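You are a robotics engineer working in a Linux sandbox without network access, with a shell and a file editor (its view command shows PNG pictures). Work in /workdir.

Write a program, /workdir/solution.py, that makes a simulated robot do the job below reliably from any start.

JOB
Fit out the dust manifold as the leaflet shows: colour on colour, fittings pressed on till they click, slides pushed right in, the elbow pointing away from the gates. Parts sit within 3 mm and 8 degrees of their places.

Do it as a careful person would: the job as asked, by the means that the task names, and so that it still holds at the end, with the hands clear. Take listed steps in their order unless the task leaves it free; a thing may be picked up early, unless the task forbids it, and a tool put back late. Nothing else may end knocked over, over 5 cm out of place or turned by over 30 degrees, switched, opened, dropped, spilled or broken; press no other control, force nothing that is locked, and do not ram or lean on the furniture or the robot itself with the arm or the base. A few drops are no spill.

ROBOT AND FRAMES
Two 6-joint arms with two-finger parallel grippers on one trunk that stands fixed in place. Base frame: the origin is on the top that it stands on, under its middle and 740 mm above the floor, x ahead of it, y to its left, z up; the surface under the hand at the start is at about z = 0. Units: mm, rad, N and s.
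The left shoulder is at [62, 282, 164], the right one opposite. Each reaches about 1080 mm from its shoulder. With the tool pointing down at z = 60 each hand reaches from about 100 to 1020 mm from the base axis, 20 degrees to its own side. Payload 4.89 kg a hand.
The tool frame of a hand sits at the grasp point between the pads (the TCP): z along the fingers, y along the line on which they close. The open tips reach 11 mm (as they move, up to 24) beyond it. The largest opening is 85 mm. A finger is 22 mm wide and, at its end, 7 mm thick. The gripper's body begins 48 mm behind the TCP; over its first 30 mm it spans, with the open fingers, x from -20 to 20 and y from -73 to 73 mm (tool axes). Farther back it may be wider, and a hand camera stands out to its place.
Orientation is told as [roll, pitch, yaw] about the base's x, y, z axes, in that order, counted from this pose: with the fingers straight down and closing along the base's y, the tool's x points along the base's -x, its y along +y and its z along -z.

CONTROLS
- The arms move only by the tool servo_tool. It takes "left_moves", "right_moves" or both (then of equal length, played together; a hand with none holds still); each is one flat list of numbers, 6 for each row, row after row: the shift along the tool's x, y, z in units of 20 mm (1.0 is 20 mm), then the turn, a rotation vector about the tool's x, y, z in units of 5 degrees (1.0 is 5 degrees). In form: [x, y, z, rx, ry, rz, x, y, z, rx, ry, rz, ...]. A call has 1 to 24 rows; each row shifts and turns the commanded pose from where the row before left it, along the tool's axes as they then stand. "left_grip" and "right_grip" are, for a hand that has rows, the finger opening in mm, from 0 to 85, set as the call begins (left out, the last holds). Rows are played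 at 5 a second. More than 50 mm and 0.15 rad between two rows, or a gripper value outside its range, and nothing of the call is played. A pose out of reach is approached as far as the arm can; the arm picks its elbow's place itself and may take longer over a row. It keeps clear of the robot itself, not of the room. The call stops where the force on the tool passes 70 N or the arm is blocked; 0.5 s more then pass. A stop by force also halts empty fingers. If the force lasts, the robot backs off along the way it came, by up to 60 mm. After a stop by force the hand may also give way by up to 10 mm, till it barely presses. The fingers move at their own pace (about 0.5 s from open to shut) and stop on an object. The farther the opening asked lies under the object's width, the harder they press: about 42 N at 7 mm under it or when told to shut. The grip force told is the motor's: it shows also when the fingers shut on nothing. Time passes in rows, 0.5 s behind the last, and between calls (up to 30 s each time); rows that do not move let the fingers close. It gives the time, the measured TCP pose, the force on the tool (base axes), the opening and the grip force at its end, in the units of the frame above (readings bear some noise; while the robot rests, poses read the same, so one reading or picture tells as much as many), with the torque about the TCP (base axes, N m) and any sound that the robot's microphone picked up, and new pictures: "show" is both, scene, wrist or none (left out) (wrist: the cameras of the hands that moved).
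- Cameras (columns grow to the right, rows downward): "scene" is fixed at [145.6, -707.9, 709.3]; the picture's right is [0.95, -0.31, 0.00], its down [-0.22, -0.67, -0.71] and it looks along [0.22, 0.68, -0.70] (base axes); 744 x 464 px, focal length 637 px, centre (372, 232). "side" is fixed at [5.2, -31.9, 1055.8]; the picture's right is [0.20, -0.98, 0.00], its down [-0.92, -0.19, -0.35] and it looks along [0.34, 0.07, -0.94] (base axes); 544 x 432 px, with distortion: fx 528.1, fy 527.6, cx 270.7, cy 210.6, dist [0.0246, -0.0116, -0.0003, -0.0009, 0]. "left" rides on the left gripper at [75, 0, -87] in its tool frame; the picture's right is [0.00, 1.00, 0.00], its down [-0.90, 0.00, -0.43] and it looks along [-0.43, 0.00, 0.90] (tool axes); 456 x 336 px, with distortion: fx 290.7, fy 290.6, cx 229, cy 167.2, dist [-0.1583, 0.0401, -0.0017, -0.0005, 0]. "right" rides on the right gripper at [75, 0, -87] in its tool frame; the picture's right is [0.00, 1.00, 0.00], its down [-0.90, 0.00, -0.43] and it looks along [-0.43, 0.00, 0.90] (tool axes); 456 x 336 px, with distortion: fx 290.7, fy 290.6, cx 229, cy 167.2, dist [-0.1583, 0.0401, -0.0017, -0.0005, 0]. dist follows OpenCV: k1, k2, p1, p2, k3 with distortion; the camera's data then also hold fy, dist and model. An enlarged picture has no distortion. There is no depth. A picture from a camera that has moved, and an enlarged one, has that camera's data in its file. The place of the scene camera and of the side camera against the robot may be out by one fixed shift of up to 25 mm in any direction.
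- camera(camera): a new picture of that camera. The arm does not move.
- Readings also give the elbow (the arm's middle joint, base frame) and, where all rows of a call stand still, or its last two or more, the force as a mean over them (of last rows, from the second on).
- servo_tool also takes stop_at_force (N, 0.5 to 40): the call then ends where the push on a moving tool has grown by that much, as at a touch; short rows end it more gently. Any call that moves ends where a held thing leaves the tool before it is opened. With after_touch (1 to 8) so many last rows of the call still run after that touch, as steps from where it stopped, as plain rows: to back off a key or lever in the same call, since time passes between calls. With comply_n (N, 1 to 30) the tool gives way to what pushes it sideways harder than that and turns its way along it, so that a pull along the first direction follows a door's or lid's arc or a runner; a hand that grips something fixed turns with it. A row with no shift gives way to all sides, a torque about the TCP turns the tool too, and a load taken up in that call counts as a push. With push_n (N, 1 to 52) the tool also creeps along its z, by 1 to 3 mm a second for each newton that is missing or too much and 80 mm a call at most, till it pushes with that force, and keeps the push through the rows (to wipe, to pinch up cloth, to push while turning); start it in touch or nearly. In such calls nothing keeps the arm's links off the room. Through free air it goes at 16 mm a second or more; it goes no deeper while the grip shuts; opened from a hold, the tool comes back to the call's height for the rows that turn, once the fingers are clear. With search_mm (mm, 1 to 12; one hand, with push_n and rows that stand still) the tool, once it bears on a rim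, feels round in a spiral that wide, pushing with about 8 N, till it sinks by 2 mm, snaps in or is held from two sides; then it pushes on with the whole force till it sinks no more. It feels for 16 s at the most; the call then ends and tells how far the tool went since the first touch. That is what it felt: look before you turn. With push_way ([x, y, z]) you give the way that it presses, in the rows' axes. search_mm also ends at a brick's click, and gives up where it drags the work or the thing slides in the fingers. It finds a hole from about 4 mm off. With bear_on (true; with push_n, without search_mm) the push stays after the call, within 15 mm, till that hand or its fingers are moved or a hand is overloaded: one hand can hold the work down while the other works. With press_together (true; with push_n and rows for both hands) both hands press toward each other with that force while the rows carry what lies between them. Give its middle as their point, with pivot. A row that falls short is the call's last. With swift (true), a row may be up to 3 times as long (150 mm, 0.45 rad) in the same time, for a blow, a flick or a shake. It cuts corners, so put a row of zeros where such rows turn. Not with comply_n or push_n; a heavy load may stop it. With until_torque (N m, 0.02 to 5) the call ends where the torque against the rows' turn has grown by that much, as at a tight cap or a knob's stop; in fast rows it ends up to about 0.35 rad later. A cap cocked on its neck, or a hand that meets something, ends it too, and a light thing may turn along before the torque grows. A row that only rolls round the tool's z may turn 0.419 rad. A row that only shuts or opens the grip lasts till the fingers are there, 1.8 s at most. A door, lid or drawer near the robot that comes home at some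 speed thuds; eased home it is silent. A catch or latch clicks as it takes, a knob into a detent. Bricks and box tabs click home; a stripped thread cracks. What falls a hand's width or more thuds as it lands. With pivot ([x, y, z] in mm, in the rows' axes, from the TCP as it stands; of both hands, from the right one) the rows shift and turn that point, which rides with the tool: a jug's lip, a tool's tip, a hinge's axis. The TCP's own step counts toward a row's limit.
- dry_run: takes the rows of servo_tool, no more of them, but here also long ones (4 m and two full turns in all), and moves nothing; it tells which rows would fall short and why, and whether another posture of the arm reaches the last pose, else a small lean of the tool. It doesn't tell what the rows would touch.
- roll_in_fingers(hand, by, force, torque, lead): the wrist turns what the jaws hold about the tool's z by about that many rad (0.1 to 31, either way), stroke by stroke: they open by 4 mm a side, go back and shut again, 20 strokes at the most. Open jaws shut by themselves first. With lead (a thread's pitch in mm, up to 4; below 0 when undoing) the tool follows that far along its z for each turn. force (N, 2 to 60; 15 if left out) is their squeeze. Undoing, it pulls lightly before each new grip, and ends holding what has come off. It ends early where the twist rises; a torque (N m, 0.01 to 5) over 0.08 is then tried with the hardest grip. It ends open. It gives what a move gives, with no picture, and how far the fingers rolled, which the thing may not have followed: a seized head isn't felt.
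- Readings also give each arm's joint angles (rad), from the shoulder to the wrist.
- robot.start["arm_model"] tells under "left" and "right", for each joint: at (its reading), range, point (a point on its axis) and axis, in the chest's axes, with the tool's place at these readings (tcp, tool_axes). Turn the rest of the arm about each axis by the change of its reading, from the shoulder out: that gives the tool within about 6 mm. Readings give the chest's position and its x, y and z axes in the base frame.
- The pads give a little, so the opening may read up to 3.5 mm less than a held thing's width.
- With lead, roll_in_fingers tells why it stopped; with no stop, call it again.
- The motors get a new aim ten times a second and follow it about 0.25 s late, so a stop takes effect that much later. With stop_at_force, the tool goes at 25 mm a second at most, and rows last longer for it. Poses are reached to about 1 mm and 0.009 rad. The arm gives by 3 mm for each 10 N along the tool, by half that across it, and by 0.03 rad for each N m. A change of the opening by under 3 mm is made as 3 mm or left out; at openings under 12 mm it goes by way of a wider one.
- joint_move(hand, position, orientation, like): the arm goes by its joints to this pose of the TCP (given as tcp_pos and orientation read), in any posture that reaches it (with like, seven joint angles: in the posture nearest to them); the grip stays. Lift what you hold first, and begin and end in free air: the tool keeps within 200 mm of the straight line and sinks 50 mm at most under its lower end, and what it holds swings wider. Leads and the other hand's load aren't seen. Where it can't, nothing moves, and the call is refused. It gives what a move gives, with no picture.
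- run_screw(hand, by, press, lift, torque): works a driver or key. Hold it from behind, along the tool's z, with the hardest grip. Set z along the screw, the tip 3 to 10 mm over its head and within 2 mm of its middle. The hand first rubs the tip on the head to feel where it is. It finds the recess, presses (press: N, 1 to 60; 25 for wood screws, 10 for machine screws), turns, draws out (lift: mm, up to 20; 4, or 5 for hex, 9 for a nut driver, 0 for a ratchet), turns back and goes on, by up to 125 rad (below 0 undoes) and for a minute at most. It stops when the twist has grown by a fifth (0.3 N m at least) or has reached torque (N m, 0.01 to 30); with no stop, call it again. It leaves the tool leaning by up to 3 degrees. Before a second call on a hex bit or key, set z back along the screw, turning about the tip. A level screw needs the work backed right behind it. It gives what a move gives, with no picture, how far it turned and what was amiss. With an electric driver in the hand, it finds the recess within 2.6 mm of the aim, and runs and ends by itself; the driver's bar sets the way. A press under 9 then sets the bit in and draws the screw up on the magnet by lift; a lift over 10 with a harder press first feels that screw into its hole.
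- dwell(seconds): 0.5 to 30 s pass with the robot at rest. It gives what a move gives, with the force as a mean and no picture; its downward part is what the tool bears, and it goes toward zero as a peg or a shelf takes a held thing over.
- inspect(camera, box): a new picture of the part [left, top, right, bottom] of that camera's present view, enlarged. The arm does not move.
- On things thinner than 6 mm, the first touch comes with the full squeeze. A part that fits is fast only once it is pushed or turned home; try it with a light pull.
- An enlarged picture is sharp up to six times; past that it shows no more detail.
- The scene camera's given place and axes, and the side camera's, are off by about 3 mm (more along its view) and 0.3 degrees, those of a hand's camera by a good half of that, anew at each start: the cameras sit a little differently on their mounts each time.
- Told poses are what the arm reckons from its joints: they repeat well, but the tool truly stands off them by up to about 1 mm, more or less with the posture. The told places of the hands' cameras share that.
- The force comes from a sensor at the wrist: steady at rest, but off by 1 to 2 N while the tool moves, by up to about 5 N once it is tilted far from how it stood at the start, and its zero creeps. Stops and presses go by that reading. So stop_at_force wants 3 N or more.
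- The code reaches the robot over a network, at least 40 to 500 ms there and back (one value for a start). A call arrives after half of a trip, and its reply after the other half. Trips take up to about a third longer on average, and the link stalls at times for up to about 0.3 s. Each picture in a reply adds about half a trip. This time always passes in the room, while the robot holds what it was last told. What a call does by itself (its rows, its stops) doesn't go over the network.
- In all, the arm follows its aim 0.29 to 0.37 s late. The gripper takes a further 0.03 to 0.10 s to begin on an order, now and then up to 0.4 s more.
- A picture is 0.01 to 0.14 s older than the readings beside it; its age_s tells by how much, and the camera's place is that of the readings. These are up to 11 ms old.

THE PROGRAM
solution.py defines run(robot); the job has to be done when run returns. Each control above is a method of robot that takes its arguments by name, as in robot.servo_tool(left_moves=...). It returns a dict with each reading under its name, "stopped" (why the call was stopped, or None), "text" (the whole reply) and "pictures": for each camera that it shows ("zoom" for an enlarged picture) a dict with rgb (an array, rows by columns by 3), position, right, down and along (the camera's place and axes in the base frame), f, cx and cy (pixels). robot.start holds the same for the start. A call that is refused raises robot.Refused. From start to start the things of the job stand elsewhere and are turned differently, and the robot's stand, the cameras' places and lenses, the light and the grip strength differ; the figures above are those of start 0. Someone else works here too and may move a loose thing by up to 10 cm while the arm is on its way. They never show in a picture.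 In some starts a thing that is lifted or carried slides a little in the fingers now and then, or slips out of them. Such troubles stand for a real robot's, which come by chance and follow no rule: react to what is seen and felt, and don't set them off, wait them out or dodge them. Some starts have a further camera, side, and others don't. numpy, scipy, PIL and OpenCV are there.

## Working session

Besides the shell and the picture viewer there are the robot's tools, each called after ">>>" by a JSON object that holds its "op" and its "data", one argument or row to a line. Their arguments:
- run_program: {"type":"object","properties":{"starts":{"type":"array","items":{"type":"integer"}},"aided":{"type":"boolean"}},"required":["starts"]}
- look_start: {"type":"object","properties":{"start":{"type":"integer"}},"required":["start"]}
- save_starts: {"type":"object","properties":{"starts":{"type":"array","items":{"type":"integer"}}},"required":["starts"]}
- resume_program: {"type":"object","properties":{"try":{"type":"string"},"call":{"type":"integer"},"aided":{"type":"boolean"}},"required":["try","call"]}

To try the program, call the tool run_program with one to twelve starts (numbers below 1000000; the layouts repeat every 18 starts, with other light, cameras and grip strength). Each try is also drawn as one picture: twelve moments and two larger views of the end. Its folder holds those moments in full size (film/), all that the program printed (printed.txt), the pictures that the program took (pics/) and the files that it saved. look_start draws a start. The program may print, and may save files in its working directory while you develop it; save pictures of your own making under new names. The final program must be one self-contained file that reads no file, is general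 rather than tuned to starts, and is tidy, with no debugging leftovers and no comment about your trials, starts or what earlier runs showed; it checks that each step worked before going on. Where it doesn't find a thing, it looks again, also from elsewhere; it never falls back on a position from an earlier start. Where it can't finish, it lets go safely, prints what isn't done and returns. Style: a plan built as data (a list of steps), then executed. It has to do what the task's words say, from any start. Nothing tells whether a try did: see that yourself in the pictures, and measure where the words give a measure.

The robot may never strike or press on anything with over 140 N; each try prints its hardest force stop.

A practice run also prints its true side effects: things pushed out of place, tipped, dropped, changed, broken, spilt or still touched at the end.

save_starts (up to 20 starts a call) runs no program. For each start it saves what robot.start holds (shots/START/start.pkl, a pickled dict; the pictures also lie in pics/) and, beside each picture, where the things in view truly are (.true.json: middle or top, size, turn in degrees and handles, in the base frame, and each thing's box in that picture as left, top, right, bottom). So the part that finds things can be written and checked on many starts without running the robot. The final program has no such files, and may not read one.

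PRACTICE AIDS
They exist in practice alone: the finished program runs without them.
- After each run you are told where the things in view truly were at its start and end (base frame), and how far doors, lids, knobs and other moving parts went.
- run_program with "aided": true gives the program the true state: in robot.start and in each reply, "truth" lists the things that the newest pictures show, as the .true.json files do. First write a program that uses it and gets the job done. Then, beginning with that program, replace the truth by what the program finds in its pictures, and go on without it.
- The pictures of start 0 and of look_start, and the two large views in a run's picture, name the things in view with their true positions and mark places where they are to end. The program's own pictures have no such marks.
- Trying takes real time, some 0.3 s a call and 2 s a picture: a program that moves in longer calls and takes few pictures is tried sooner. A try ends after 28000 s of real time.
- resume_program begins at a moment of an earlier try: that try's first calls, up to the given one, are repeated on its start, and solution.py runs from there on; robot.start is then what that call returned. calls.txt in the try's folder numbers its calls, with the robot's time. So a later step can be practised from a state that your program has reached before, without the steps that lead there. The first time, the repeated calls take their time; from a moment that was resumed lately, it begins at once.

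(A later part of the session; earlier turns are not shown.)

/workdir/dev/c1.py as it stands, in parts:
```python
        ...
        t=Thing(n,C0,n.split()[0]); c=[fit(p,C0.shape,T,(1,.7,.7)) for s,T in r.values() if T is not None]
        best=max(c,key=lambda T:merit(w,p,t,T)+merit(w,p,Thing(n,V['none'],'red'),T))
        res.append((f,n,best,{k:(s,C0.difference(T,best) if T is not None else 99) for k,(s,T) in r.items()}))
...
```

```bash
cd /workdir && export OMP_NUM_THREADS=1 OPENBLAS_NUM_THREADS=1 && sed -i 's/^        best=max(c,key/        if not c: print("none",f,n,at); continue\n        best=max(c,key/' dev/c1.py && (python3 dev/c1.py 0 > tmp/c1_0.txt 2>&1 & python3 dev/c1.py 1 > tmp/c1_1.txt 2>&1 &) ; cat src/00_head.py src/20_parts.py src/30_picture.py
```

```text
"""Fit out the dust manifold: caps, elbow, gates, slides and cuffs, in the leaflet's order.

The hand cameras find each thing by its colour, then by fitting its shape to the edges in an
enlarged picture. Ball models of both arms choose the hand, the grip and the way through the air.
A held part and its place are measured from one camera pose, so the camera's errors cancel.
Each step is checked by sound, feel and sight, and is tried again if it did not work.
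"""
import itertools
from dataclasses import dataclass, field, replace

import cv2
import numpy as np
from scipy.sparse.csgraph import dijkstra
from scipy.spatial.distance import cdist
from scipy.spatial.transform import Rotation


# ======================================================================================
# The parts. Each frame has its origin under the part's middle and z up, as it is fitted;
# y points from the manifold's front (the gates' slots) to its back (the elbow's outlet).
# ======================================================================================

BASE_TOP = 62
COLOURS = ("red", "yellow", "blue")
SPIGOT_X = (-90, 0, 90)
FRONT_ROW, BACK_ROW = -36, 48
OUTLET = shift(0, 0, 47) @ turn(X, -90)
ELBOW_SWAP = about((0, 24.4, 22.6), turn(Z - Y, 180))   # puts the socket where the outlet was
LEAFLET_FACE = turn(X, 60)


def add_spigot(shape, *at):
    shape.lathe([(18, 0), (18, 10.6), (16.8, 12)], shift(at), plain=(2,))
    shape.lathe([(15, 0.4), (15, 12)], shift(at), hollow=True)


def base_shape():
    shape = Shape(3.0)
    shape.box((-149.7, -84.8, 0), (149.7, 84.8, BASE_TOP))
    for x in SPIGOT_X:
        add_spigot(shape, x, FRONT_ROW, BASE_TOP)
        add_spigot(shape, x, BACK_ROW, BASE_TOP)
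        shape.box((x - 24.2, -6.8, BASE_TOP), (x + 24.2, 0.2, BASE_TOP + 5.6))
    return shape


def gate_shape():
    shape = Shape()
    shape.box((-27.9, -27.9, 0), (27.9, 27.9, 26.6))
    add_spigot(shape, 0, 0, 27)
    shape.lathe([(18.4, 0), (18.4, 14)], hollow=True, plain=(1,))
    for x, y in itertools.product((-22.85, 22.85), repeat=2):
        shape.ring(2.4, 27.7, shift(x, y, 0))
    return shape


def cap_shape():
    shape = Shape()
    shape.lathe([(21.9, 0), (21.9, 16.5), (21.4, 17.4), (20, 18)], plain=(1, 3))
    shape.lathe([(18.4, 0), (18.4, 14)], hollow=True, plain=(1,))
    return shape


def cuff_shape():
    shape = Shape()
    barbs = [corner for z in (26, 32, 38, 44) for corner in ((19, z), (17.5, z + 6))]
    shape.lathe([(22, 0), (22, 19.4), (17, 24)] + barbs, plain=(2, 4, 6, 8))
    shape.lathe([(18.4, 0), (18.4, 19), (15, 23), (15, 50)], hollow=True, plain=(1, 2))
    return shape


def elbow_shape():
    shape = Shape()
    shape.lathe([(21.9, 0), (21.9, 19.1)])
    shape.lathe([(19.45, 19.1), (19.45, 22.6)], plain=(1,))
    shape.bend(24.4, 19.45, pose(np.array([-Y, Z, -X]).T, (0, 24.4, 22.6)))
    shape.lathe([(19.45, 24.4), (19.45, 32.2)], OUTLET, plain=(0,))
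    shape.lathe([(21.9, 32.2), (21.9, 43.6)], OUTLET)
    shape.lathe([(18.2, 0), (18.2, 14)], hollow=True, plain=(1,))
    shape.lathe([(17.4, 30), (17.4, 43.6)], OUTLET, hollow=True, plain=(0,))
    return shape


def slide_shape():
    shape = Shape()
    shape.box((-13.9, -13.9, 0), (13.9, 1.6, 24), fillet=2.3)
    shape.box((-21.6, 0, 0), (21.6, 51.4, 3.8))
    shape.line((-20.2, 53.3, 2), (20.2, 53.3, 2))   # the bevelled tip
    shape.line((-13, 1.7, 3.9), (13, 1.7, 3.9))     # where blade and handle meet
    return shape


def leaflet_shape():
    """The sheet's outline, with its origin at the middle of its foot, and an ample wedge for its stand."""
    shape = Shape(8.0)
    shape.loop(list(apply(LEAFLET_FACE, [(-210, 0, 0), (210, 0, 0), (210, 306, 0), (-210, 306, 0)])))
    shape.solids.append(lambda p: np.maximum(box_distance(p, (-214, -4, -50), (214, 195, 269)),
                                             p @ LEAFLET_FACE[:3, 2] - 4))
    return shape


def tip_depth(gap):
    """How far the finger tips reach beyond the TCP at an opening."""
    return float(np.interp(gap, [0, 26, 44, 60, 72, 85], [24.8, 24.3, 22.5, 19.5, 16, 11]))


def gripper_balls(gap):
    """The gripper as rows of x, y, z, radius in the tool frame, the fingers first."""
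    tip, half = tip_depth(gap), gap / 2
    pads, links = [], []
    for s in (-1, 1):
        pads += [(x, s * (half + 3.3), tip - 3.3, 3.3) for x in (-7.7, 0, 7.7)]
        pads += [(x, s * (half + 6.5), tip - back, 6.5) for x in (-4.5, 4.5) for back in (12, 20, 28, 36)]
        for x, t in itertools.product((-1, 1), np.linspace(0, 1, 4)):
            links.append((x * (8 + 5 * t), s * ((half + 7) * (1 - t) + 13 * t), (tip - 45) * (1 - t) - 82 * t, 6.5))
            links.append((x * 8, s * ((half + 25) * (1 - t) + 63 * t), tip - 53 - 46 * t, 8))
    body = [(0, y, -69, 20) for y in (-20, 0, 20)] + [(0, 0, z, 39) for z in (-105, -135)]
    camera_and_plug = [(83, 0, -100, 21), (55, 0, -113, 12), (-44, 0, -96, 17), (-44, 0, -112, 17)]
    return np.array(pads + links + body + camera_and_plug, float)


@dataclass(eq=False)
class Grip:
    pose: np.ndarray   # of the tool, in the part's frame
    width: float
    pitch: float       # 0 from above, 90 from the side, 180 from below
    play: float = 13   # how much wider than the part the fingers open

    @property
    def opening(self):
        return self.width + self.play


def grips(frame, width, spins, pitches, reach):
    """Grips across the frame's origin. From above, the tips' corners get no deeper than reach."""
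    found = []
    for spin_by, pitch in itertools.product(spins, pitches):
        a = np.radians(pitch)
        depth = (reach - 11 * abs(np.sin(a))) / np.cos(a) if abs(pitch) < 50 else 7
        T = frame @ turn(Z, spin_by) @ turn(Y, pitch) @ TOOL_DOWN @ shift(0, 0, depth - tip_depth(width))
        found.append(Grip(T, width, tilt_of(T @ TOOL_DOWN)))
    return found


def pinches(point, axis, width):
    """Grips that close along an axis through a point, from all around that axis."""
    return grips(shift(point) @ swing(Y, axis), width, (0, 180), range(-165, 181, 15), 7)


def presses(point, gap, spins, way=-Z):
    """Finger poses in which the tips' foremost edge, as they push along way, touches a point."""
    found = []
    for spin_by, pitch in itertools.product(spins, FROM_ABOVE):
        R = turn(Z, spin_by) @ turn(Y, pitch) @ TOOL_DOWN
        if way @ R[:3, 2] > -0.01:
            edge = 11 * np.sign(np.round(way @ R[:3, 0], 2))
            found.append(Grip(shift(point) @ R @ shift(-edge, 0, -tip_depth(gap)), gap, abs(pitch)))
    return found


class Kind:
    """What things of one kind share.

    One looks the same at symmetry turns about its z axis, and is looked for at the given spins.
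    It goes into its place along way, over the last depth mm. Spare grips get it out of a tight spot.
    """

    def __init__(self, shape, symmetry, spins, all_grips=(), spare_grips=(), all_presses=(), way=-Z, depth=12):
        self.shape, self.spins, self.round = shape, spins, symmetry > 4
        self.turns = np.array([turn(Z, 360 * k / symmetry) for k in range(symmetry)])
        self.points = shape.surface()
        self.middle = (self.points.min(0) + self.points.max(0)) / 2
        self.radius = np.linalg.norm(self.points - self.middle, axis=1).max()
        self.grips, self.spare_grips = (list(filter(self.closes_freely, some)) for some in (all_grips, spare_grips))
        self.presses, self.way, self.depth = all_presses, way, depth
        self.templates = {}

    def closes_freely(self, grip):
        balls = gripper_balls(grip.width + 4)
        return np.min(self.shape.distance(apply(grip.pose, balls[:, :3]), filled=True) - balls[:, 3]) > 1

    def aligned(self, T, like):
        """Of the poses that look the same as T, the one that is turned least against another."""
        poses = T @ self.turns
        return poses[np.argmax(np.sum(poses[:, :3, :3] * like[:3, :3], (1, 2)))]

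    def difference(self, A, B):
        """How far, on average, the points of the thing lie apart in two poses."""
        return np.linalg.norm(apply(A, self.points) - apply(self.aligned(B, A), self.points), axis=1).mean()

    def far_apart(self, A, B):
        return np.linalg.norm(apply(A - B, self.middle)) > 30

    def template(self, view):
        """Points and tangents, side by side, of the outline as seen from VIEWS[view]."""
        if view not in self.templates:
            eye = self.middle + 350 * VIEWS[view]
            points, tangents = self.shape.edge_points(eye), self.shape.edges[:, 3:6]
            across = np.cross(tangents, VIEWS[view])
            shown = np.flatnonzero(self.shape.shows(points, eye) & (np.linalg.norm(across, axis=1) > 0.3))
            flat = np.hstack([np.cross(points, VIEWS[view]), 6 * np.abs(unit(across))])
            self.templates[view] = np.hstack([points, tangents])[shown[spread(flat[shown], 56)]]
        return self.templates[view]


VIEWS = directions(300)
ALL_ROUND, SQUARE = range(0, 360, 15), range(0, 360, 90)
FROM_ABOVE, FROM_ELSEWHERE = (0, 15, -15, 30, -30), (70, -70, 90, -90, 110, -110, 150, -150, 180)
PITCHES = FROM_ABOVE + FROM_ELSEWHERE

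BASE = Kind(base_shape(), 1, range(0, 360, 3))
LEAFLET = Kind(leaflet_shape(), 1, np.arange(-100, -79, 1.5))
CAP = Kind(cap_shape(), 72, (0,),
           grips(shift(0, 0, 9), 44, ALL_ROUND, PITCHES, 4.5),
           pinches(9 * Z, Z, 18),
           presses(18 * Z, 0, ALL_ROUND))
CUFF = Kind(cuff_shape(), 72, (0,),
            grips(shift(0, 0, 10), 44, ALL_ROUND, PITCHES, 5),
            grips(shift(0, 0, 40), 38, ALL_ROUND, PITCHES, 7) + pinches(25 * Z, Z, 50),
            presses(50 * Z, 26, ALL_ROUND))
GATE = Kind(gate_shape(), 4, range(0, 90, 9),
            grips(shift(0, 0, 15), 56, SQUARE, PITCHES, 7),
            grips(shift(0, 0, 35), 36, ALL_ROUND, PITCHES, 4) + pinches(19.5 * Z, Z, 39),
            presses(39 * Z, 26, ALL_ROUND))
SLIDE = Kind(slide_shape(), 1, range(0, 360, 9),
             grips(shift(0, -11.5, 13), 28, (90, 270), PITCHES, 8)
             + grips(shift(0, 36, 2), 43, (90, 270), FROM_ELSEWHERE, 7),
             pinches((0, -6.1, 15), Y, 15.5) + pinches((0, -6.1, 12), Z, 24),
             presses((0, -13.9, 9), 0, (90, 270), Y), way=Y, depth=50)
ELBOW = Kind(elbow_shape(), 1, ALL_ROUND,
             grips(shift(0, 0, 9), 44, ALL_ROUND, PITCHES, 3)
             + grips(OUTLET @ shift(0, 0, 37), 44, ALL_ROUND, (0, 70, -70, 90, -90, 110, -110), 8),
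             grips(shift(0, 7.1, 39.9) @ turn(X, -45), 39, ALL_ROUND, (70, -70, 90, -90, 110, -110), 7),
             presses((0, 3, 63), 0, ALL_ROUND))


# ======================================================================================
# Pictures, and fitting shapes to their edges
# ======================================================================================

class Picture:
    """A picture without distortion. camera is its pose: x to the right, y down, z along the view."""

    def __init__(self, shot, forward=0.0):
        self.f, self.centre = float(shot["f"]), np.array([shot["cx"], shot["cy"]]) - 0.5
        rgb = np.asarray(shot["rgb"])
        if np.any(shot.get("dist", 0)):
            lens, plain = (np.array([[self.f, 0, self.centre[0]], [0, fy, self.centre[1]], [0, 0, 1]])
                           for fy in (shot["fy"], self.f))
            rgb = cv2.undistort(rgb, lens, np.asarray(shot["dist"], float), None, plain)
        axes = np.column_stack([shot["right"], shot["down"], shot["along"]])
        self.camera = pose(Rotation.from_matrix(axes).as_matrix(), shot["position"]) @ shift(0, 0, forward)
        self.eye = self.camera[:3, 3]
        self.rgb, self.size = rgb.astype(np.float32), np.array(rgb.shape[1::-1])
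        self.robot = np.full(rgb.shape[:2], np.inf, np.float32)   # depth of the robot, where it shows
        self.screen = self.robot                                  # the same with other things added
        self.smoothed = {}

    def project(self, points):
        """Pixels and depths of points."""
        p = (np.asarray(points, float) - self.eye) @ self.camera[:3, :3]
        depth = np.maximum(p[..., 2], 1.0)
        return self.centre + self.f * p[..., :2] / depth[..., None], depth

    def rays(self, pixels):
        """The lines of sight through pixels, for a depth of 1."""
        xy = (np.asarray(pixels, float) - self.centre) / self.f
        return np.concatenate([xy, np.ones_like(xy[..., :1])], -1) @ self.camera[:3, :3].T

    def at_height(self, pixels, z):
        """The points of the level z that show at these pixels."""
        rays = self.rays(pixels)
        return self.eye + rays * ((z - self.eye[2]) / np.minimum(rays[..., 2:], -0.05))

    def smooth(self, sigma):
        sigma = max(0.7, round(sigma * 2) / 2)
        if sigma not in self.smoothed:
            self.smoothed[sigma] = cv2.GaussianBlur(self.rgb, (0, 0), sigma)
        return self.smoothed[sigma]

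    def mark_robot(self, centres, radii):
        pixels, depths = self.project(centres)
        for k in np.argsort(radii - depths):
            if depths[k] > 1.3 * radii[k] and np.abs(pixels[k]).max() < 5000:
                size = self.f * (radii[k] + 1) * np.linalg.norm(centres[k] - self.eye) / depths[k] ** 2
                cv2.circle(self.robot, np.int32(pixels[k]), int(size + 1), float(depths[k] - radii[k]), -1)

    def screen_with(self, things, floor=0.0):
        """Let these things hide what lies behind them, as far as they rise over the floor."""
        rays = self.rays(np.moveaxis(np.mgrid[1.5:self.size[1]:4, 1.5:self.size[0]:4][::-1], 0, -1))
        lengths, nearest = np.linalg.norm(rays, axis=-1), np.full(rays.shape[:2], np.inf, np.float32)
        for thing in things:
            near = np.linalg.norm(np.cross(rays, thing.middle - self.eye), axis=-1) < (thing.kind.radius + 3) * lengths
            depths, gaps = np.zeros(near.sum()), 0
            for _ in range(14):
                depths += gaps / lengths[near]
                gaps = np.minimum(thing.distance(self.eye + depths[:, None] * rays[near]) - 1, 500)
            met = (gaps < 1.5) & (self.eye[2] + depths * rays[near][:, 2] > floor)
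            nearest[near] = np.minimum(nearest[near], np.where(met, depths + 5, np.inf))
        self.screen = np.minimum(self.robot, cv2.resize(nearest, tuple(self.size), interpolation=cv2.INTER_NEAREST))

    def shows(self, points):
        """Which points lie in the picture, and not behind its screen."""
        pixels, depths = self.project(points)
        inside = np.all((pixels >= 3) & (pixels < self.size - 3), axis=-1)
        u, v = np.moveaxis(np.where(inside[..., None], pixels, 0).astype(int), -1, 0)
        return inside & (depths < self.screen[v, u])

    def outline(self, shape, T, every=1):
        """Points and tangents, in the shape's frame, of its edges that show in the picture."""
        eye = apply(inverse(T), self.eye)
        points, tangents = shape.edge_points(eye)[::every], shape.edges[::every, 3:6]
        shown = self.shows(apply(T, points))
        shown[shown] = shape.shows(points[shown], eye)
        return points[shown], tangents[shown]

    def match(self, T, outline, reach):
        """Look for an edge within reach (mm) to both sides of each outline point.

        Gives the points, the normals across edge and line of sight, how far along these the
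        edge lies, and its strength from 0 to 1.
        """
        points, tangents = apply(T, outline[0]), outline[1] @ T[:3, :3].T
        normals = np.cross(unit(points - self.eye), tangents)
        keep = np.linalg.norm(normals, axis=1) > 0.25
        points, tangents, normals = points[keep], tangents[keep], unit(normals[keep])
        if not len(points):
            return points, normals, np.zeros(0), np.zeros(0)
        pixels, depths = self.project(points)
        along = unit(self.project(points + tangents)[0] - pixels)
        across = along[:, ::-1] * [-1, 1]
        scale = np.sum((self.project(points + normals)[0] - pixels) * across, 1)
        per_mm = self.f / np.median(depths)
        step = max(0.6, reach * per_mm / 9)
        count = int(np.ceil(reach * per_mm / step)) + 2
        ladder = np.arange(-count, count + 1) * step
        line = pixels[:, None] + across[:, None] * ladder[:, None]
        aside = along[:, None] * max(1.0, 0.6 * per_mm)
        profile = sum(sample(self.smooth(step * 0.9), line + k * aside) for k in (-1, 0, 1)) / 3
        slope = np.linalg.norm(profile[:, 2:] - profile[:, :-2], axis=2) / (profile.mean((1, 2))[:, None] + 30)
        left, middle, right = slope[:, :-2], slope[:, 1:-1], slope[:, 2:]
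        bulge = np.maximum(2 * middle - left - right, 1e-6)
        offsets = (ladder[2:-2] + step * 0.5 * (right - left) / bulge) / scale[:, None]
        strengths = np.where((middle >= left) & (middle > right), middle ** 2 / (middle ** 2 + 0.07 ** 2), 0)
        best = np.argmax(strengths * middle ** 0.25 * np.exp(-1.5 * np.minimum(np.abs(offsets) / reach, 5) ** 2), 1)
        pick = np.arange(len(points)), best
        return points, normals, np.where(strengths[pick] > 0, offsets[pick], 0), strengths[pick]


def sample(image, pixels):
    pixels = pixels.astype(np.float32)
    return cv2.remap(image, pixels[..., 0], pixels[..., 1], cv2.INTER_LINEAR, borderMode=cv2.BORDER_REPLICATE)


FREE = np.eye(6)
LEVEL, ON_TABLE = FREE[:, [0, 1, 2, 5]], FREE[:, [0, 1, 5]]
COARSE, FINE = (6, 4, 3, 2), (2, 1.4, 1, 0.7, 0.7)


def fit(picture, shape, T, reaches=COARSE + FINE, freedom=FREE, every=1):
    """Move pose T till the shape's outline lies on the picture's edges.

    The columns of freedom are the allowed motions (shift, then turn, in the base frame's axes).
    """
    damping = freedom.T @ np.diag([1, 1, 1, 600, 600, 600]) @ freedom * 0.02
    for reach in reaches:
        outline = picture.outline(shape, T, every)
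        for _ in range(2):
            points, normals, offsets, strengths = picture.match(T, outline, reach)
            if len(points) < 12:
                return T
            middle = points.mean(0)
            J = np.hstack([normals, np.cross(points - middle, normals)]) @ freedom
            move = np.zeros(J.shape[1])
            for width in (1.0, 0.5, 0.3):
                weights = strengths / (1 + ((offsets - J @ move) / (width * reach)) ** 2) ** 2
                move = np.linalg.solve(J.T @ (J * weights[:, None]) + damping * reach ** 2, J.T @ (weights * offsets))
            move = freedom @ move
            T = shift(move[:3]) @ about(middle, pose(twist(move[3:]))) @ T
    return T


def agreement(picture, shape, T, tolerance=0.5):
    """The share of the shape's outline that lies on edges, with weight on its worst direction."""
    tolerance = max(tolerance, 1.1 * np.linalg.norm(T[:3, 3] - picture.eye) / picture.f)
    _, normals, offsets, strengths = picture.match(T, picture.outline(shape, T), 2 * tolerance)
    hits, flat = strengths * np.exp(-(offsets / tolerance) ** 2), normals @ picture.camera[:3, :2]
    shares = np.linalg.eigvals(np.linalg.solve(flat.T @ flat + 3 * np.eye(2), flat.T @ (flat * hits[:, None]))).real
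    return 0.75 * shares.min() + 0.25 * shares.max()


def clutter(picture, shape, T):
    """Of the picture's edges within the shape's outline, the share that the shape does not explain."""
    pixels, depths = picture.project(apply(T, picture.outline(shape, T)[0]))
    if len(pixels) < 12:
        return 1.0
    per_mm = picture.f / np.median(depths)
    shades = np.uint8(np.clip(100 * np.log(picture.smooth(0.35 * per_mm) / 30 + 1), 0, 255))
    edges = (cv2.Canny(shades, 90 / per_mm, 180 / per_mm, L2gradient=True) > 0) & np.isinf(picture.screen)
    inside, explained = np.zeros((2, *edges.shape), np.uint8)
    cv2.fillConvexPoly(inside, cv2.convexHull(np.int32(pixels + 0.5)), 1)
    for pixel in np.int32(pixels + 0.5):
        cv2.circle(explained, pixel, round(1.5 * per_mm), 1, -1)
    return np.sum(edges & (inside > explained)) / (np.sum(edges & (inside + explained > 0)) + 20 * per_mm)
```

```bash
cd /workdir && cat src/40_search.py src/75_find.py
```

```text
# ======================================================================================
# Searching a picture for a thing
# ======================================================================================

def colour_shares(rgb):
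    """How much each pixel is of each colour, from 0 to 1."""
    r, g, b = np.moveaxis(np.log(rgb + 4), -1, 0)
    warm, green = r - b, g - (r + b) / 2
    shares = {"red": np.clip(-green / 0.15 - 0.7, 0, 1) * (warm > 0.3),
              "yellow": np.clip(green / 0.15 - 1.5, 0, 1),
              "blue": np.clip(-warm / 0.25 - 1.3, 0, 1)}
    shares["any"], shares["board"] = np.ones_like(r), np.clip((0.25 - warm) / 0.15, 0, 1)
    shares["grey"] = np.clip(1 - sum(shares[colour] for colour in COLOURS), 0, 1) * np.clip((0.75 - warm) / 0.3, 0, 1)
    return shares


BINS = 8   # of edge directions


def edge_maps(picture, grid, pitch, colour):
    """The picture laid on a level grid: one map for each edge direction, and one of the colour."""
    pixels, depths = picture.project(grid)
    image = sample(picture.smooth(0.7 * pitch * picture.f / np.median(depths)), pixels)
    seen = picture.shows(grid)
    seen &= np.isinf(cv2.remap(picture.screen, *np.moveaxis(np.float32(pixels), -1, 0), cv2.INTER_NEAREST))
    scale = 8 * (cv2.blur(image.mean(2), (7, 7)) + 30)[..., None]
    dx, dy = (cv2.Sobel(image, cv2.CV_32F, *order) / scale for order in ((1, 0), (0, 1)))
    double = np.sum((dx + 1j * dy) ** 2, 2)
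    strength = np.abs(double) / (np.abs(double) + 0.035 ** 2) * cv2.erode(np.uint8(seen), np.ones((3, 3)))
    maps = []
    for k in range(BINS):
        facing = np.cos(np.angle(double) - 2 * np.pi * k / BINS)
        along = np.float32(strength * np.maximum(-facing, 0) ** 2)
        maps.append(cv2.GaussianBlur(cv2.dilate(along, np.ones((3, 3))), (0, 0), 1.0))
    maps = np.where(seen, np.maximum(maps - 0.4 * np.mean(maps, 0), 0), 0.12)
    return np.uint8(255 * maps[:, ::2, ::2]), np.float32(colour_shares(image)[colour] * seen)[::2, ::2]


def orientations(kind, tilt, count):
    """Rotations with the z axis up to tilt from the vertical; count sets how close they lie."""
    axes = [Z] + [axis for axis in directions(count) if angle_between(axis, Z) < tilt]
    spins = np.array([turn(Z, angle)[:3, :3] for angle in kind.spins])
    return np.concatenate([swing(Z, axis)[:3, :3] @ spins for axis in axes])


def search(picture, thing, rotations, around, reach, count=1, distinct=None):
    """The best matches of the thing's outline, as (score, pose). It rests as high as the point around."""
    kind, side = thing.kind, 16
    small = kind.radius < 100
    pitch = 1.0 if small else 2.5
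    heights = around[2] - np.min(rotations[:, 2] @ (kind.points - kind.middle).T, 1)
    level, tiles = np.median(heights), int(np.ceil(reach / (side * pitch)))
    border = int(0.8 * kind.radius / pitch)
    steps = (np.arange(2 * (tiles * side + 2 * border)) - tiles * side - 2 * border) * pitch
    grid = np.stack(np.broadcast_arrays(around[0] + steps, around[1] + steps[:, None], level), -1)
    maps, colour = edge_maps(picture, grid, pitch, thing.colour)
    colour = np.minimum(cv2.GaussianBlur(colour, (0, 0), 0.2 * kind.radius / pitch) / 0.5, 1)
    windows = np.lib.stride_tricks.sliding_window_view(maps, (side, side), (1, 2))
    found = []
    for row, column in itertools.product(border + side * np.arange(tiles), repeat=2):
        tint = colour[row:row + side, column:column + side]
        if tint.max() < 0.5:
            continue
        middles = grid[2 * row + side, 2 * column + side] + (heights - level)[:, None] * Z
        views = np.argmax(np.einsum("ni,nij->nj", picture.eye - middles, rotations) @ VIEWS.T, 1)
        local = np.array([kind.template(view) for view in views])
        points = (local[..., :3] - kind.middle) @ rotations.transpose(0, 2, 1) + middles[:, None] - picture.eye
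        ends = points + local[..., 3:] @ rotations.transpose(0, 2, 1)
        points, ends = (picture.eye[:2] + p[..., :2] * (level - picture.eye[2]) / np.minimum(p[..., 2:], -20)
                        for p in (points, ends))
        bins = np.round(np.arctan2(*(ends - points).T[::-1]).T / np.pi * BINS).astype(int) % BINS
        cells = np.round((points - grid[0, 0, :2]) / (2 * pitch) - side / 2).astype(int)
        cells = np.clip(cells, 0, windows.shape[1] - 1)
        scores = windows[bins, cells[..., 1], cells[..., 0]].sum(1, dtype=np.uint16) * (tint / 255 / local.shape[1])
        scores = scores.reshape(len(rotations), -1)
        for k in np.argsort(-scores.max(1))[:60]:
            v, u = divmod(scores[k].argmax(), side)
            middle = middles[k] + 2 * pitch * np.array([u - side / 2, v - side / 2, 0])
            found.append((scores[k].max(), pose(rotations[k], middle) @ shift(-kind.middle)))
    best = []
    for score, T in sorted(found, key=lambda match: -match[0]):
        if len(best) < count and all(distinct(T, other) for _, other in best):
            best.append((score, T))
    return best


def rest_gap(world, thing, T):
    """How far a thing in pose T would float over the table and the other things; below 0, sink in."""
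    return world.things_distance(apply(T, thing.kind.points), (thing,)).min()


def merit(world, picture, thing, T):
    """How well a loose thing in pose T explains the picture, less how unlikely that pose is."""
    kind, gap = thing.kind, rest_gap(world, thing, T)
    in_sight = min(1, picture.shows(apply(T, kind.points)).mean() / 0.75)
    leaning = np.interp(tilt_of(T), [0, 15, 26, 40], [0, 0.045, 0.045, 0.1]) * (kind is not ELBOW)
    floating = 0.02 * max(0, -3 - gap, gap - (20 if kind is SLIDE else 12))
    unexplained = max(0, clutter(picture, kind.shape, T) - (0.25 if kind is GATE else 0.15))
    return in_sight * agreement(picture, kind.shape, T) - leaning - floating - unexplained


def recognise(world, picture, thing, around):
    """The pose, resting near a point, that explains the picture best, as (merit, pose)."""
    kind, reach = thing.kind, 32 if thing.kind is ELBOW else 16

    def best_of(poses, count):
        return sorted(((merit(world, picture, thing, T), T) for T in poses), key=lambda match: -match[0])[:count]

    rotations = orientations(kind, 181, 120) if thing.tumbled else orientations(kind, 26, 300)
    matches = search(picture, thing, rotations, around, reach, 12, lambda A, B: kind.difference(A, B) > 5)
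    matches += search(picture, thing, orientations(kind, 0, 1), around, reach)
    poses = [fit(picture, kind.shape, T, (3, 2), LEVEL, every=2) for _, T in matches]
    poses = [T for _, T in best_of([fit(picture, kind.shape, T, (2.5, 1.8, 1.2), every=2) for T in poses], 4)]
    if kind is ELBOW:
        poses += [fit(picture, kind.shape, T @ ELBOW_SWAP, (4, 3, 2), every=2) for T in poses[:2]]
    return (best_of([fit(picture, kind.shape, T, FINE[1:]) for T in poses], 1) or [(0, None)])[0]


def search_leaflet(picture):
    """The pose by the wall in which the sheet is most plainly paler than what lies around it: (score, pose)."""
    paleness = np.log(picture.smooth(1)[..., 2] + 4)
    edges = LEAFLET.shape.edges[::3]
    outward = np.cross(edges[:, 3:6], LEAFLET_FACE[:3, 2])
    places = np.array([shift(x, y, 0) for x in range(400, 600, 5) for y in range(-220, 180, 8)])
    poses = np.concatenate([places @ turn(Z, yaw) for yaw in LEAFLET.spins])
    inner, outer = (placed(poses, edges[:, :3] + side * outward) for side in (-6, 6))
    contrast = sample(paleness, picture.project(inner)[0]) - sample(paleness, picture.project(outer)[0])
    scores = np.mean(np.clip(contrast / 0.2, -1, 1) * (picture.shows(inner) & picture.shows(outer)), 1)
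    return scores.max(), fit(picture, LEAFLET.shape, poses[scores.argmax()], (5, 4, 3, 2), ON_TABLE)


def lettering(picture, T):
    """How strongly letters show on the front face of a gate in pose T; None if that face is not in sight."""
    x, z = np.meshgrid(np.arange(-19, 19.1, 0.5), np.arange(4, 9.1))
    band = apply(T, np.stack([x, np.full_like(x, -28), z], -1))
    if -T[:3, 1] @ unit(picture.eye - band.mean((0, 1))) < 0.22 or picture.shows(band).mean() < 0.95:
        return None
    rows = np.log(sample(picture.smooth(1), picture.project(band)[0]) + 10)
    ripple = np.linalg.norm(cv2.GaussianBlur(rows, (5, 3), 0) - cv2.GaussianBlur(rows, (17, 3), 0), axis=2)
    return np.median(ripple[:, 8:-8].mean(0))


def colour_share(picture, points, colour):
    """How much of a colour shows at these points."""
    points = points[picture.shows(points)]
    if not len(points):
        return 0.0
    return colour_shares(sample(picture.smooth(1), picture.project(points[None])[0]))[colour].mean()


def spigot_colours(picture, T):
    """The colours of the front row of spigots of a base in pose T, or None if they are not plain to see."""
    a = np.radians(np.arange(0, 360, 10))
    rim = np.stack([16.4 * np.cos(a), FRONT_ROW + 16.4 * np.sin(a), np.full_like(a, BASE_TOP + 12)], 1)
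    shares = [{colour: colour_share(picture, apply(T, rim + x * X), colour) for colour in COLOURS} for x in SPIGOT_X]
    order = max(itertools.permutations(COLOURS), key=lambda order: sum(map(dict.get, shares, order)))
    return order if np.median(list(map(dict.get, shares, order))) > 0.3 else None


# ======================================================================================
# Finding things
# ======================================================================================

# Places to look at, the likelier ones first; together their views cover the table.
SPOTS = [(300, 0), (330, -330), (330, 280), (120, 250), (450, -400), (170, -280),
         (450, 330), (0, 180), (300, 520), (300, -560), (0, -180)]
FLOORS = (6, 70, 100)   # heights at which parts may rest: on the table, on the base, on fitted parts
SURE = 0.47   # least agreement of a pose with an enlarged picture


def find_leaflet(world):
    """Find the leaflet: the hands must keep off it, and its drawings must not be taken for parts."""
    leaflet = world.things["leaflet"]
    for side in (0, 0.35, -0.35, 0.6, -0.6):
        wanted = unit([-0.6, side, 0.8])
        hand = take_view(world, np.array([540, -20, 90]), 400, lambda eyes: 8000 * (1 - eyes @ wanted), leaflet)
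        score, T = search_leaflet(hand.look())
        if score > 0.42 - 0.15 * abs(side):
            leaflet.pose = T
            return
    raise Trouble("could not find the leaflet")


def turning_side(count):
    """Straight up at first, then a new slant each time."""
    return unit([np.cos(2.2 * count), np.sin(2.2 * count), 2]) if count else Z


def find(world, things):
    """Look till the places of these things are known: first where one was last seen, then all over."""
    def missing():
        return [thing for thing in things if thing.pose is None and not thing.host]

    for sweep in range(4):
        if sweep == 2 and world.base.pose is not None:   # one part may have been taken for another
            for part in world.known([world.base, world.things["leaflet"]] + [hand.load for hand in world.hands]):
                if not part.host:
                    world.lose(part)
        places = [([thing], apply(thing.last_pose, thing.kind.middle)[:2]) for thing in missing()
                  if thing.last_pose is not None]
        for sought, spot in places + [(things, spot) for spot in SPOTS]:
            if set(sought) & set(missing()):
                try:
                    hand = take_view(world, np.array([*spot, 20.0]), 380 - 35 * sweep, from_side(turning_side(sweep)))
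                except Trouble:
                    continue
                identify(world, hand, missing())
        if not missing():
            return
        for thing in missing():
            thing.tumbled = thing.kind is not BASE
    raise Stuck("could not find the " + ", the ".join(thing.name for thing in missing()))


def identify(world, hand, wanted):
    """Search the hand's view for the base and, once that is known, for the wanted parts."""
    wide, base = hand.look(), world.base
    world.overviews.append(wide)
    centre = wide.at_height(wide.size * [0.5, 0.45], 20)[:2]
    if base.pose is None:
        find_base(world, wide, centre)
    checked = []
    for part in wanted:
        if part.pose is not None or base.pose is None:
            continue
        kind, matches = part.kind, []
        rotations = orientations(kind, 181, 30) if part.tumbled else orientations(kind, 25 * (kind is CUFF), 100)
        for floor in FLOORS if part.tumbled and part.last_pose is not None else FLOORS[:1]:
            around, reach = (np.r_[centre, floor], 290) if floor < BASE_TOP else (np.r_[base.middle[:2], floor], 190)
            wide.screen_with(world.known(), floor_under(around))
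            found = search(wide, part, rotations, around, reach, 4, kind.far_apart)
            matches += [(score, floor, T) for score, T in found if score > 0.3 and abs(rest_gap(world, part, T)) < 25]
        for _, floor, T in sorted(matches, key=lambda match: -match[0])[:5]:
            middle = apply(T, kind.middle)
            if part.pose is None and all(np.linalg.norm(middle - other) > 20 for other in checked):
                checked.append(middle)
                check_part(world, hand.look(None, middle, 62), part.colour, np.r_[middle[:2], floor])


def find_base(world, picture, around):
    base = world.base
    for _, T in search(picture, base, orientations(BASE, 0, 1), np.r_[around, 0], 290, 6,
                       lambda A, B: BASE.difference(A, B) > 15):
        if base.last_pose is not None and apart(T, base.last_pose)[1] > 80:
            continue
        world.relocate(base, T)
        picture.screen_with(world.known((base,)))
        T = fit(picture, BASE.shape, T, (10, 7, 5, 3, 2), ON_TABLE)
        colours = world.spigot_colours or spigot_colours(picture, T)
        found = colours and agreement(picture, BASE.shape, T, 2) > SURE
        world.relocate(base, T if found else None)
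        if found:
            world.spigot_colours = colours
            return


def calibrate(world, hand):
    """The base stands on the table, so its seeming height tells how far off the camera's given place is."""
    take_view(world, world.base.middle + 30 * Z, 310, from_side(Z), world.base, [hand])
    picture = hand.look(world.base)
    score, T = refit(picture, world.base, LEVEL)
    if score > SURE:
        hand.camera_forward += np.clip(T[2, 3] / -picture.camera[2, 2], -7, 7)


def check_part(world, picture, colour, around):
    """Tell which part of that colour rests about there, if any, and note its pose."""
    alike = [thing for thing in world.things.values() if thing.colour == colour]
    rivals = {thing.kind: thing for thing in sorted(alike, key=lambda thing: (thing.pose is None, thing.tumbled))}
    score, T, part = max(((*recognise(world, picture, thing, around), thing) for thing in rivals.values()),
                         key=lambda match: match[0])
    if score > SURE and part.pose is None and not part.host:
        part.pose, part.tumbled = T, part.kind is ELBOW or tilt_of(T) > 26
        if part.kind is GATE:
            read_front(world, part, picture)


def refit(picture, thing, freedom=FREE):
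    """The pose of a thing that lies about where it is thought to be, as (agreement, pose)."""
    kind, matches = thing.kind, []
    axes = picture.camera[:3, :3].T if freedom is FREE else (X, Y)
    nudges = [HERE] + [shift(way * 7 * axis) for axis in axes[:2] for way in (-1, 1)]
    if freedom is FREE:
        nudges += [about(thing.middle, turn(axis, way * 14)) for axis in axes for way in (-1, 1)]
    for nudge, reaches in [(HERE, FINE)] + [(nudge, (4, 3) + FINE) for nudge in nudges]:
        T = kind.aligned(fit(picture, kind.shape, nudge @ thing.pose, reaches + (0.5,), freedom), thing.pose)
        matches.append((agreement(picture, kind.shape, T), T))
        if matches[-1][0] > 0.7:
            break
    return max(matches, key=lambda match: match[0] - 0.012 * min(kind.difference(match[1], thing.pose), 10))


def read_front(world, gate, picture):
    """Turn the gate's frame to its lettered face if that shows. Gives the normals of the blank faces."""
    blank = []
    for T in gate.pose @ GATE.turns:
        face = apply(T, (0, -28, 6.5))
        sight = face + np.linspace(0.05, 0.4, 15)[:, None] * (picture.eye - face)
        ripple = lettering(picture, T)
        if ripple is not None and world.things_distance(sight, (gate,)).min() > 1:
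            if ripple > 0.07:
                gate.pose, gate.front_known = T, True
            elif ripple < 0.035:
                blank.append(-T[:3, 1])
    return blank


def look_again(world, hand, part):
    """Measure a part that lies on the table anew. Gives the picture, or None if the part has gone."""
    picture = hand.look(part, part.middle, part.kind.radius + 16)
    anew = recognise(world, picture, part, np.r_[part.middle[:2], apply(part.pose, part.kind.points)[:, 2].min()])
    near = refit(picture, part)[1]
    score, T = max(anew, (merit(world, picture, part, near), near), key=lambda match: match[0])
    if score < SURE:
        world.lose(part)
        return None
    part.front_known &= part.kind.difference(T, part.pose) < 8
    part.pose = part.kind.aligned(T, part.pose)
    return picture


def find_front(world, gate):
    """Look at the gate's sides till the one with the slot is known."""
    blank = []
    for attempt in range(6):
        unseen = [T for T in gate.pose @ GATE.turns if all(-T[:3, 1] @ normal < 0.7 for normal in blank)]
        if len(unseen) == 1 and not gate.front_known:
            gate.pose, gate.front_known = unseen[0], True
        if gate.front_known:
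            return
        normals = np.array([-T[:3, 1] for T in unseen or gate.pose @ GATE.turns])
        weights = world.random.uniform(0.8, 1.2, len(normals)) ** attempt
        hand = take_view(world, gate.middle, 260,
                         lambda eyes: -1500 * np.clip(eyes @ normals.T / 0.1 - 2.7, 0, 1) @ weights, gate)
        picture = look_again(world, hand, gate)
        if not picture:
            raise Trouble(f"the {gate.name} is not where it was")
        blank += read_front(world, gate, picture)
    raise Trouble(f"could not see the slot of the {gate.name}")
```

```bash
cd /workdir && cat src/80_fetch.py src/90_job.py
```

```text
# ======================================================================================
# Picking a part up, and passing it from hand to hand
# ======================================================================================

def approach(T):
    """Tool poses from where the hand waits and looks to a grip in pose T."""
    return [T @ shift(0, 0, -back) for back in (65, 40, 20, 0)]


def half_hides(kind, grip):
    """Whether a grip hides from the camera the sides of a slide's blade, or one end of the elbow."""
    if kind is ELBOW:
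        return can_push(grip) and (grip.pitch > 20 or grip.pose[1, 0] > 0)
    return kind is SLIDE and grip.pose[1, 0] < 0


def awkwardness(kind, grip):
    return 25 * grip.pitch + 4000 * half_hides(kind, grip)


def can_push(grip):
    """Whether a grip comes from above, and lies close enough to the part's axis to push it home."""
    return tilt_of(grip.pose @ TOOL_DOWN) < 42 and np.hypot(*apply(grip.pose, 16 * Z)[:2]) < 24


def possible_grasps(world, parts, all_grips, play):
    """All ways in which a hand can lift one of these like parts, as (option, part, grip)."""
    choices = []
    for part, hand, width in itertools.product(parts, world.hands, {grip.width for grip in all_grips}):
        some = [replace(grip, play=play) for grip in all_grips if grip.width == width]
        ways = [approach(part.pose @ grip.pose) + [shift(0, 0, 70) @ part.pose @ grip.pose] for grip in some]
        options = hand.options(ways, some[0].opening, extra=[25 * tilt_of(way[0] @ TOOL_DOWN) for way in ways])
        choices += [(option, part, some[option.index]) for option in options
                    if not any(np.less(apart(option.poses[3], T), (10, 20)).all() for T in world.failed_grips)]
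    return choices


def useful_grasps(world, step, choices):
    """The choices after which the part can be fitted, each with the grip for that; a hand-over comes last."""
    ranked = sorted((option.cost + awkwardness(step.kind, grip) - 1000 * room, k, room)
                    for k, (option, _, grip) in enumerate(choices) for room in (3, 1))
    for _, k, room in ranked:
        option, _, grip = choices[k]
        if fitting_options(world, option.hand, step, grip, least=room):
            yield choices[k], grip
    for choice in choices:
        option, _, grip = choice
        meeting = plan_meeting(world, option.hand, step, grip)
        if meeting:
            yield choice, meeting[1]


def choose_grasp(world, step, parts):
    """How to pick up one of the parts, as (option, part, grip). The elbow's heading must show in the last grip."""
    for all_grips, play in itertools.product((step.kind.grips, step.kind.spare_grips), (13, 5)):
        choices = sorted(possible_grasps(world, parts, all_grips, play), key=lambda choice: choice[0].cost)
        if choices:
            break
    else:
        world.failed_grips.clear()
        world.lose(parts[0])
        raise Trouble(f"the fingers cannot get at the {parts[0].name}")
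    second_best = None
    for choice, last_grip in useful_grasps(world, step, choices):
        if step.kind is not ELBOW or not half_hides(ELBOW, last_grip):
            return choice
        second_best = second_best or choice
    return second_best or choices[0]


def fetch(world, step):
    """Pick up a part for the step. Gives the hand that holds it."""
    parts = [thing for thing in world.known() if step.takes(thing) and not thing.host]
    parts = [part for part in parts if part.middle[2] > BASE_TOP] or parts   # one that lies on the base is in the way
    if step.kind is GATE:
        find_front(world, parts[0])
    option, part, grip = choose_grasp(world, step, parts)
    for _ in range(3):
        hand = option.hand
        hand.begin(option, grip.opening)
        if not look_again(world, hand, part) or (step.kind is GATE and not part.front_known):
            raise Trouble(f"the {part.name} is not where it was")
        option, part, grip = choose_grasp(world, step, [part])
        if option.hand is hand and np.max(apart(hand.pose, option.poses[0])) < 20:
            break
    else:
        hand = option.hand
        hand.begin(option, grip.opening)
    take_hold(hand, part, part.pose, grip)
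    hand.follow(hand.line(shift(0, 0, 70) @ hand.pose, 20))
    return hand


def take_hold(hand, part, T, grip):
    """Move in gently on a part in pose T, and grip it."""
    *_, near, _, goal = approach(T @ grip.pose)
    hand.world.handled = part
    hand.follow(hand.line(near, 20), grip.opening)
    if hand.play(hand.line(goal, 10), stop_at_force=7)["stopped"]:
        if apart(hand.pose, goal)[0] > 8:
            hand.world.failed_grips.append(goal)
            raise Trouble(f"the fingers met something beside the {part.name}")
        hand.play([hand.pose @ shift(0, 0, -1.5)])
    hand.set_gap(0)
    if not -7 < hand.gap - grip.width < 3:
        hand.world.failed_grips.append(goal)
        hand.set_gap(grip.opening)
        raise Trouble(f"the fingers did not close on the {part.name}")
    T = shift(-hand.pose[:3, 1] * (hand.pose[:3, 1] @ (goal[:3, 3] - hand.pose[:3, 3]))) @ T
    hand.load, hand.grip = part, Grip(inverse(T) @ hand.pose, hand.gap, grip.pitch)


def measure_load(hand):
    """Find how the load sits in the fingers now. One that is half hidden is taken to lie flat on the pads."""
    part, hidden = hand.load, half_hides(hand.load.kind, hand.grip)
    flat_on_pads = np.column_stack([FREE[:, :3], np.r_[0, 0, 0, hand.pose[:3, 1]]])
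    score, T = refit(hand.look(part, part.middle, part.kind.radius + 8), part, flat_on_pads if hidden else FREE)
    if score < SURE * (0.5 if hidden else 1):
        raise Trouble(f"cannot make out the {part.name} in the fingers")
    hand.grip.pose, part.pose = inverse(T) @ hand.pose, T


MEETING_POSES = np.array([pose(R, point) for point in ((270, 0, 230), (340, 0, 260))
                          for R in Rotation.random(1500, 0).as_matrix()])


def plan_meeting(world, giver, step, held):
    """Where the other hand can take the part over so that it can fit it: (part's pose, grip) or None."""
    taker, choices = giver.other, []
    theirs = np.vstack([gripper_balls(held.width), gripper_balls(held.opening)])
    for grip in step.kind.grips:
        ours = gripper_balls(grip.opening)
        centres = placed(np.array(approach(grip.pose)), ours)
        room = (cdist(centres.reshape(-1, 3), apply(held.pose, theirs[:, :3])) - theirs[:, 3]).min(1)
        room = np.min(room.reshape(len(centres), -1) - ours[:, 3])
        room = min(room, np.min(step.kind.shape.distance(centres, filled=True) - ours[:, 3]))
        if room > 3 and can_push(grip):
            choices.append((awkwardness(step.kind, grip) - 150 * min(room, 7), grip))
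    for _, grip in sorted(choices, key=lambda choice: choice[0])[:12]:
        if not fitting_options(world, taker, step, grip, least=3):
            continue
        hands = (giver, held), (taker, grip)
        Q = [hand.arm.solve(MEETING_POSES[:, None] @ approach(own.pose)).reshape(-1, 4, 6) for hand, own in hands]
        costs = sum(np.linalg.norm((q - hand.rests[0]) * JOINT_LEVERS, axis=2).max(1) for q, (hand, _) in zip(Q, hands))
        for k in np.argsort(costs)[:min(40, np.isfinite(costs).sum())]:
            rooms = [world.clearance(hand, Q[n][k], own.opening, others=[Q[1 - n][k, -1]],
                                     other_gap=hands[1 - n][1].width, without=(giver.load,))[0]
                     for n, (hand, own) in enumerate(hands)]
            if all(room[0] > FREE_AIR and room.min() > 1 for room in rooms):
                return MEETING_POSES[k], grip
    return None


def hand_over(world, giver, step):
    """Pass the load to the other hand, in a grip with which that can fit it. Tells whether there was a way."""
    taker, part = giver.other, giver.load
    meeting = plan_meeting(world, giver, step, giver.grip)
    options = meeting and giver.options([[meeting[0] @ giver.grip.pose]], giver.gap, giver.held)
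    if not options:
        return False
    grip = meeting[1]
    giver.begin(options[0])
    measure_load(giver)
    taker.travel(taker.arm.solve(approach(part.pose @ grip.pose)[0])[0], grip.opening)
    score, T = refit(taker.look(part, part.middle, part.kind.radius + 16), part)
    if score < SURE:
        raise Trouble(f"cannot make out the {part.name} in the other hand")
    take_hold(taker, part, T, grip)
    giver.let_go()
    return True


def handy_spots(world, step, spots, part):
    """Indices of poses from which a hand can pick the part up in a grip that is good for the step."""
    for grip in sorted(step.kind.grips, key=lambda grip: awkwardness(step.kind, grip)):
        for hand in world.hands:
            if fitting_options(world, hand, step, grip, least=2):
                options = hand.options([approach(T @ grip.pose) for T in spots], grip.opening, without=(part,), least=3)
                if options:
                    return [option.index for option in options]
    return []


def board_share(world, T):
    """How much of the table around a pose is covered by the grey boards, on which a part may not lie flat."""
    points = T[:3, 3] * (1, 1, 0) + [(x, y, 0) for x in (-50, 0, 50) for y in (-50, 0, 50)]
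    return max(colour_share(picture, points, "board") for picture in world.overviews)


def put_down(world, hand, step=None):
    """Set the load down gently on a free spot of the table, best where it lies ready for the step."""
    part, grip = hand.load, hand.grip
    level = HERE if can_push(grip) else TOOL_DOWN @ inverse(grip.pose)
    level = shift(0, 0, -apply(level, part.kind.points)[:, 2].min()) @ level
    spots = [shift(x, y, 0) @ turn(Z, yaw) @ level
             for x in range(220, 480, 60) for y in range(-480, 500, 60) for yaw in range(0, 360, 60)]
    ways = [[shift(0, 0, up) @ T @ grip.pose for up in (112, 62, 22)] for T in spots]
    options = hand.options(ways, grip.opening, hand.held, [5000 * board_share(world, T) for T in spots], least=FREE_AIR)
    if not options:
        raise Trouble(f"no free spot for the {part.name}")
    handy = step and handy_spots(world, step, [spots[option.index] for option in options], part)
    option = options[min(handy or [0])]
    hand.begin(option)
    hand.follow(hand.line(option.poses[1], 20))
    hand.play(hand.line(shift(0, 0, -30) @ option.poses[2], 4), stop_at_force=4)
    hand.let_go()
    world.lose(part)


# ======================================================================================
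# The job
# ======================================================================================

def all_things():
    things = [Thing("base", BASE, "any"), Thing("leaflet", LEAFLET, "any")]
    things += [Thing(f"{colour} gate", GATE, colour) for colour in COLOURS]
    things += [Thing(f"{colour} cuff", CUFF, colour) for colour in COLOURS]
    things += [Thing("elbow", ELBOW, "grey", tumbled=True)]
    things += [Thing(f"slide {k}", SLIDE, "grey") for k in (1, 2, 3)]
    return things + [Thing(f"cap {k}", CAP, "grey") for k in (1, 2)]


def make_plan(colours):
    """The leaflet's steps, for the colours of the front spigots from left to right."""
    left, middle, right = (shift(x, BACK_ROW, BASE_TOP) for x in SPIGOT_X)
    plan = [Step("left cap", CAP, "grey", "base", left),
            Step("right cap", CAP, "grey", "base", right),
            Step("elbow", ELBOW, "grey", "base", middle)]
    plan += [Step(f"{colour} gate", GATE, colour, "base", shift(x, FRONT_ROW, BASE_TOP))
             for colour, x in zip(colours, SPIGOT_X)]
    plan += [Step(f"{colour} gate's slide", SLIDE, "grey", f"{colour} gate", shift(0, -29.7, 16.3))
             for colour in colours]
    plan += [Step(f"{colour} cuff", CUFF, colour, f"{colour} gate", shift(0, 0, 27)) for colour in colours]
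    return plan


def draw_back(world):
    """Take both hands a little off the wall, down under the shelf's height, and then right back."""
    for hand in world.hands:
        start = hand.pose
        back, down = max(0, start[0, 3] - 400), max(0, start[2, 3] - 288)
        for by in ((min(back, 30), 0, 0), (min(back, 30), 0, down), (back, 0, down)):
            goal = shift(np.negative(by)) @ start
            if apart(hand.pose, goal)[0] > 3:
                hand.follow(hand.line(goal))


def survey(world):
    """Find everything, and check the cameras against the base."""
    if world.things["leaflet"].pose is None:
        draw_back(world)
        find_leaflet(world)
    find(world, [world.base])
    for hand in world.hands:
        calibrate(world, hand)
    find(world, world.things.values())


def carry_out(world, step):
    """Do what is left to do of a step, and make sure that its part is home."""
    leeway = 6.5 if step.done else 5   # degrees; a part that has passed once is judged less strictly
    step.done, host = False, world.things[step.host]
    if step.part and step.part.host is not host:
        step.part = None
    find(world, world.things.values())
    hand = None if step.part else put_in_place(world, step)
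    for _ in range(3):
        check_place(world, step, hand, leeway)
        proud = [thing for thing in (host, step.part) if thing.proud]
        if not proud:
            step.done = True
            return
        hand = press_home(world, proud[0])
    raise Trouble(f"the {step.part.name} does not go home")


def stand_down(world):
    """Set down what is still held, and take both arms away from the work."""
    for hand in world.hands:
        if hand.load:
            put_down(world, hand)
    for hand in sorted(world.hands, key=lambda hand: np.abs(hand.joints - hand.rests).max(1).min(), reverse=True):
        hand.travel(hand.rests[0])


def recover(world, start_afresh):
    """After trouble: note what has been dropped, get the hands clear, and maybe set a load down."""
    world.call("dwell", seconds=1.5)
    for hand in world.hands:
        if hand.has_dropped:
            part, hand.load = hand.load, None
            world.lose(part)
    for hand in sorted(world.hands, key=lambda hand: hand.load is not None):
        if hand.pose[2, 3] < 170 or world.clearance(hand, hand.joints, hand.gap, hand.held).min() < FREE_AIR:
            goal = shift(60 * (Z if hand.load else -hand.pose[:3, 2])) @ hand.pose
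            if hand.options([[goal]], hand.gap, hand.held, rests=[hand.other.joints], least=0):
                hand.play(hand.line(goal, 12), stop_at_force=15)
        if hand.load and start_afresh:
            put_down(world, hand)


def persist(world, name, action, *arguments):
    """Do something, trying again when it goes wrong."""
    for tries in range(9):
        try:
            if tries:
                recover(world, start_afresh=tries % 2 == 0)
            return action(world, *arguments)
        except Trouble as trouble:
            print(f"{name}: {trouble}")
    raise Stuck(f"gave up on the {name}")


def run(robot):
    world, plan = World(robot, all_things()), []
    try:
        persist(world, "survey", survey)
        plan = make_plan(world.spigot_colours)
        for step in plan + plan:   # the second round sees that all is still in place
            persist(world, step.name, carry_out, step)
    except Stuck as stuck:
        left = [step.name for step in plan if not step.done] if plan else ["all of the job"]
        print(f"Stopped, {stuck}. Not done: {', '.join(left)}.")
    try:
        persist(world, "way to the rest", stand_down)
    except Stuck as stuck:
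        print(f"Stopped, {stuck}.")
```

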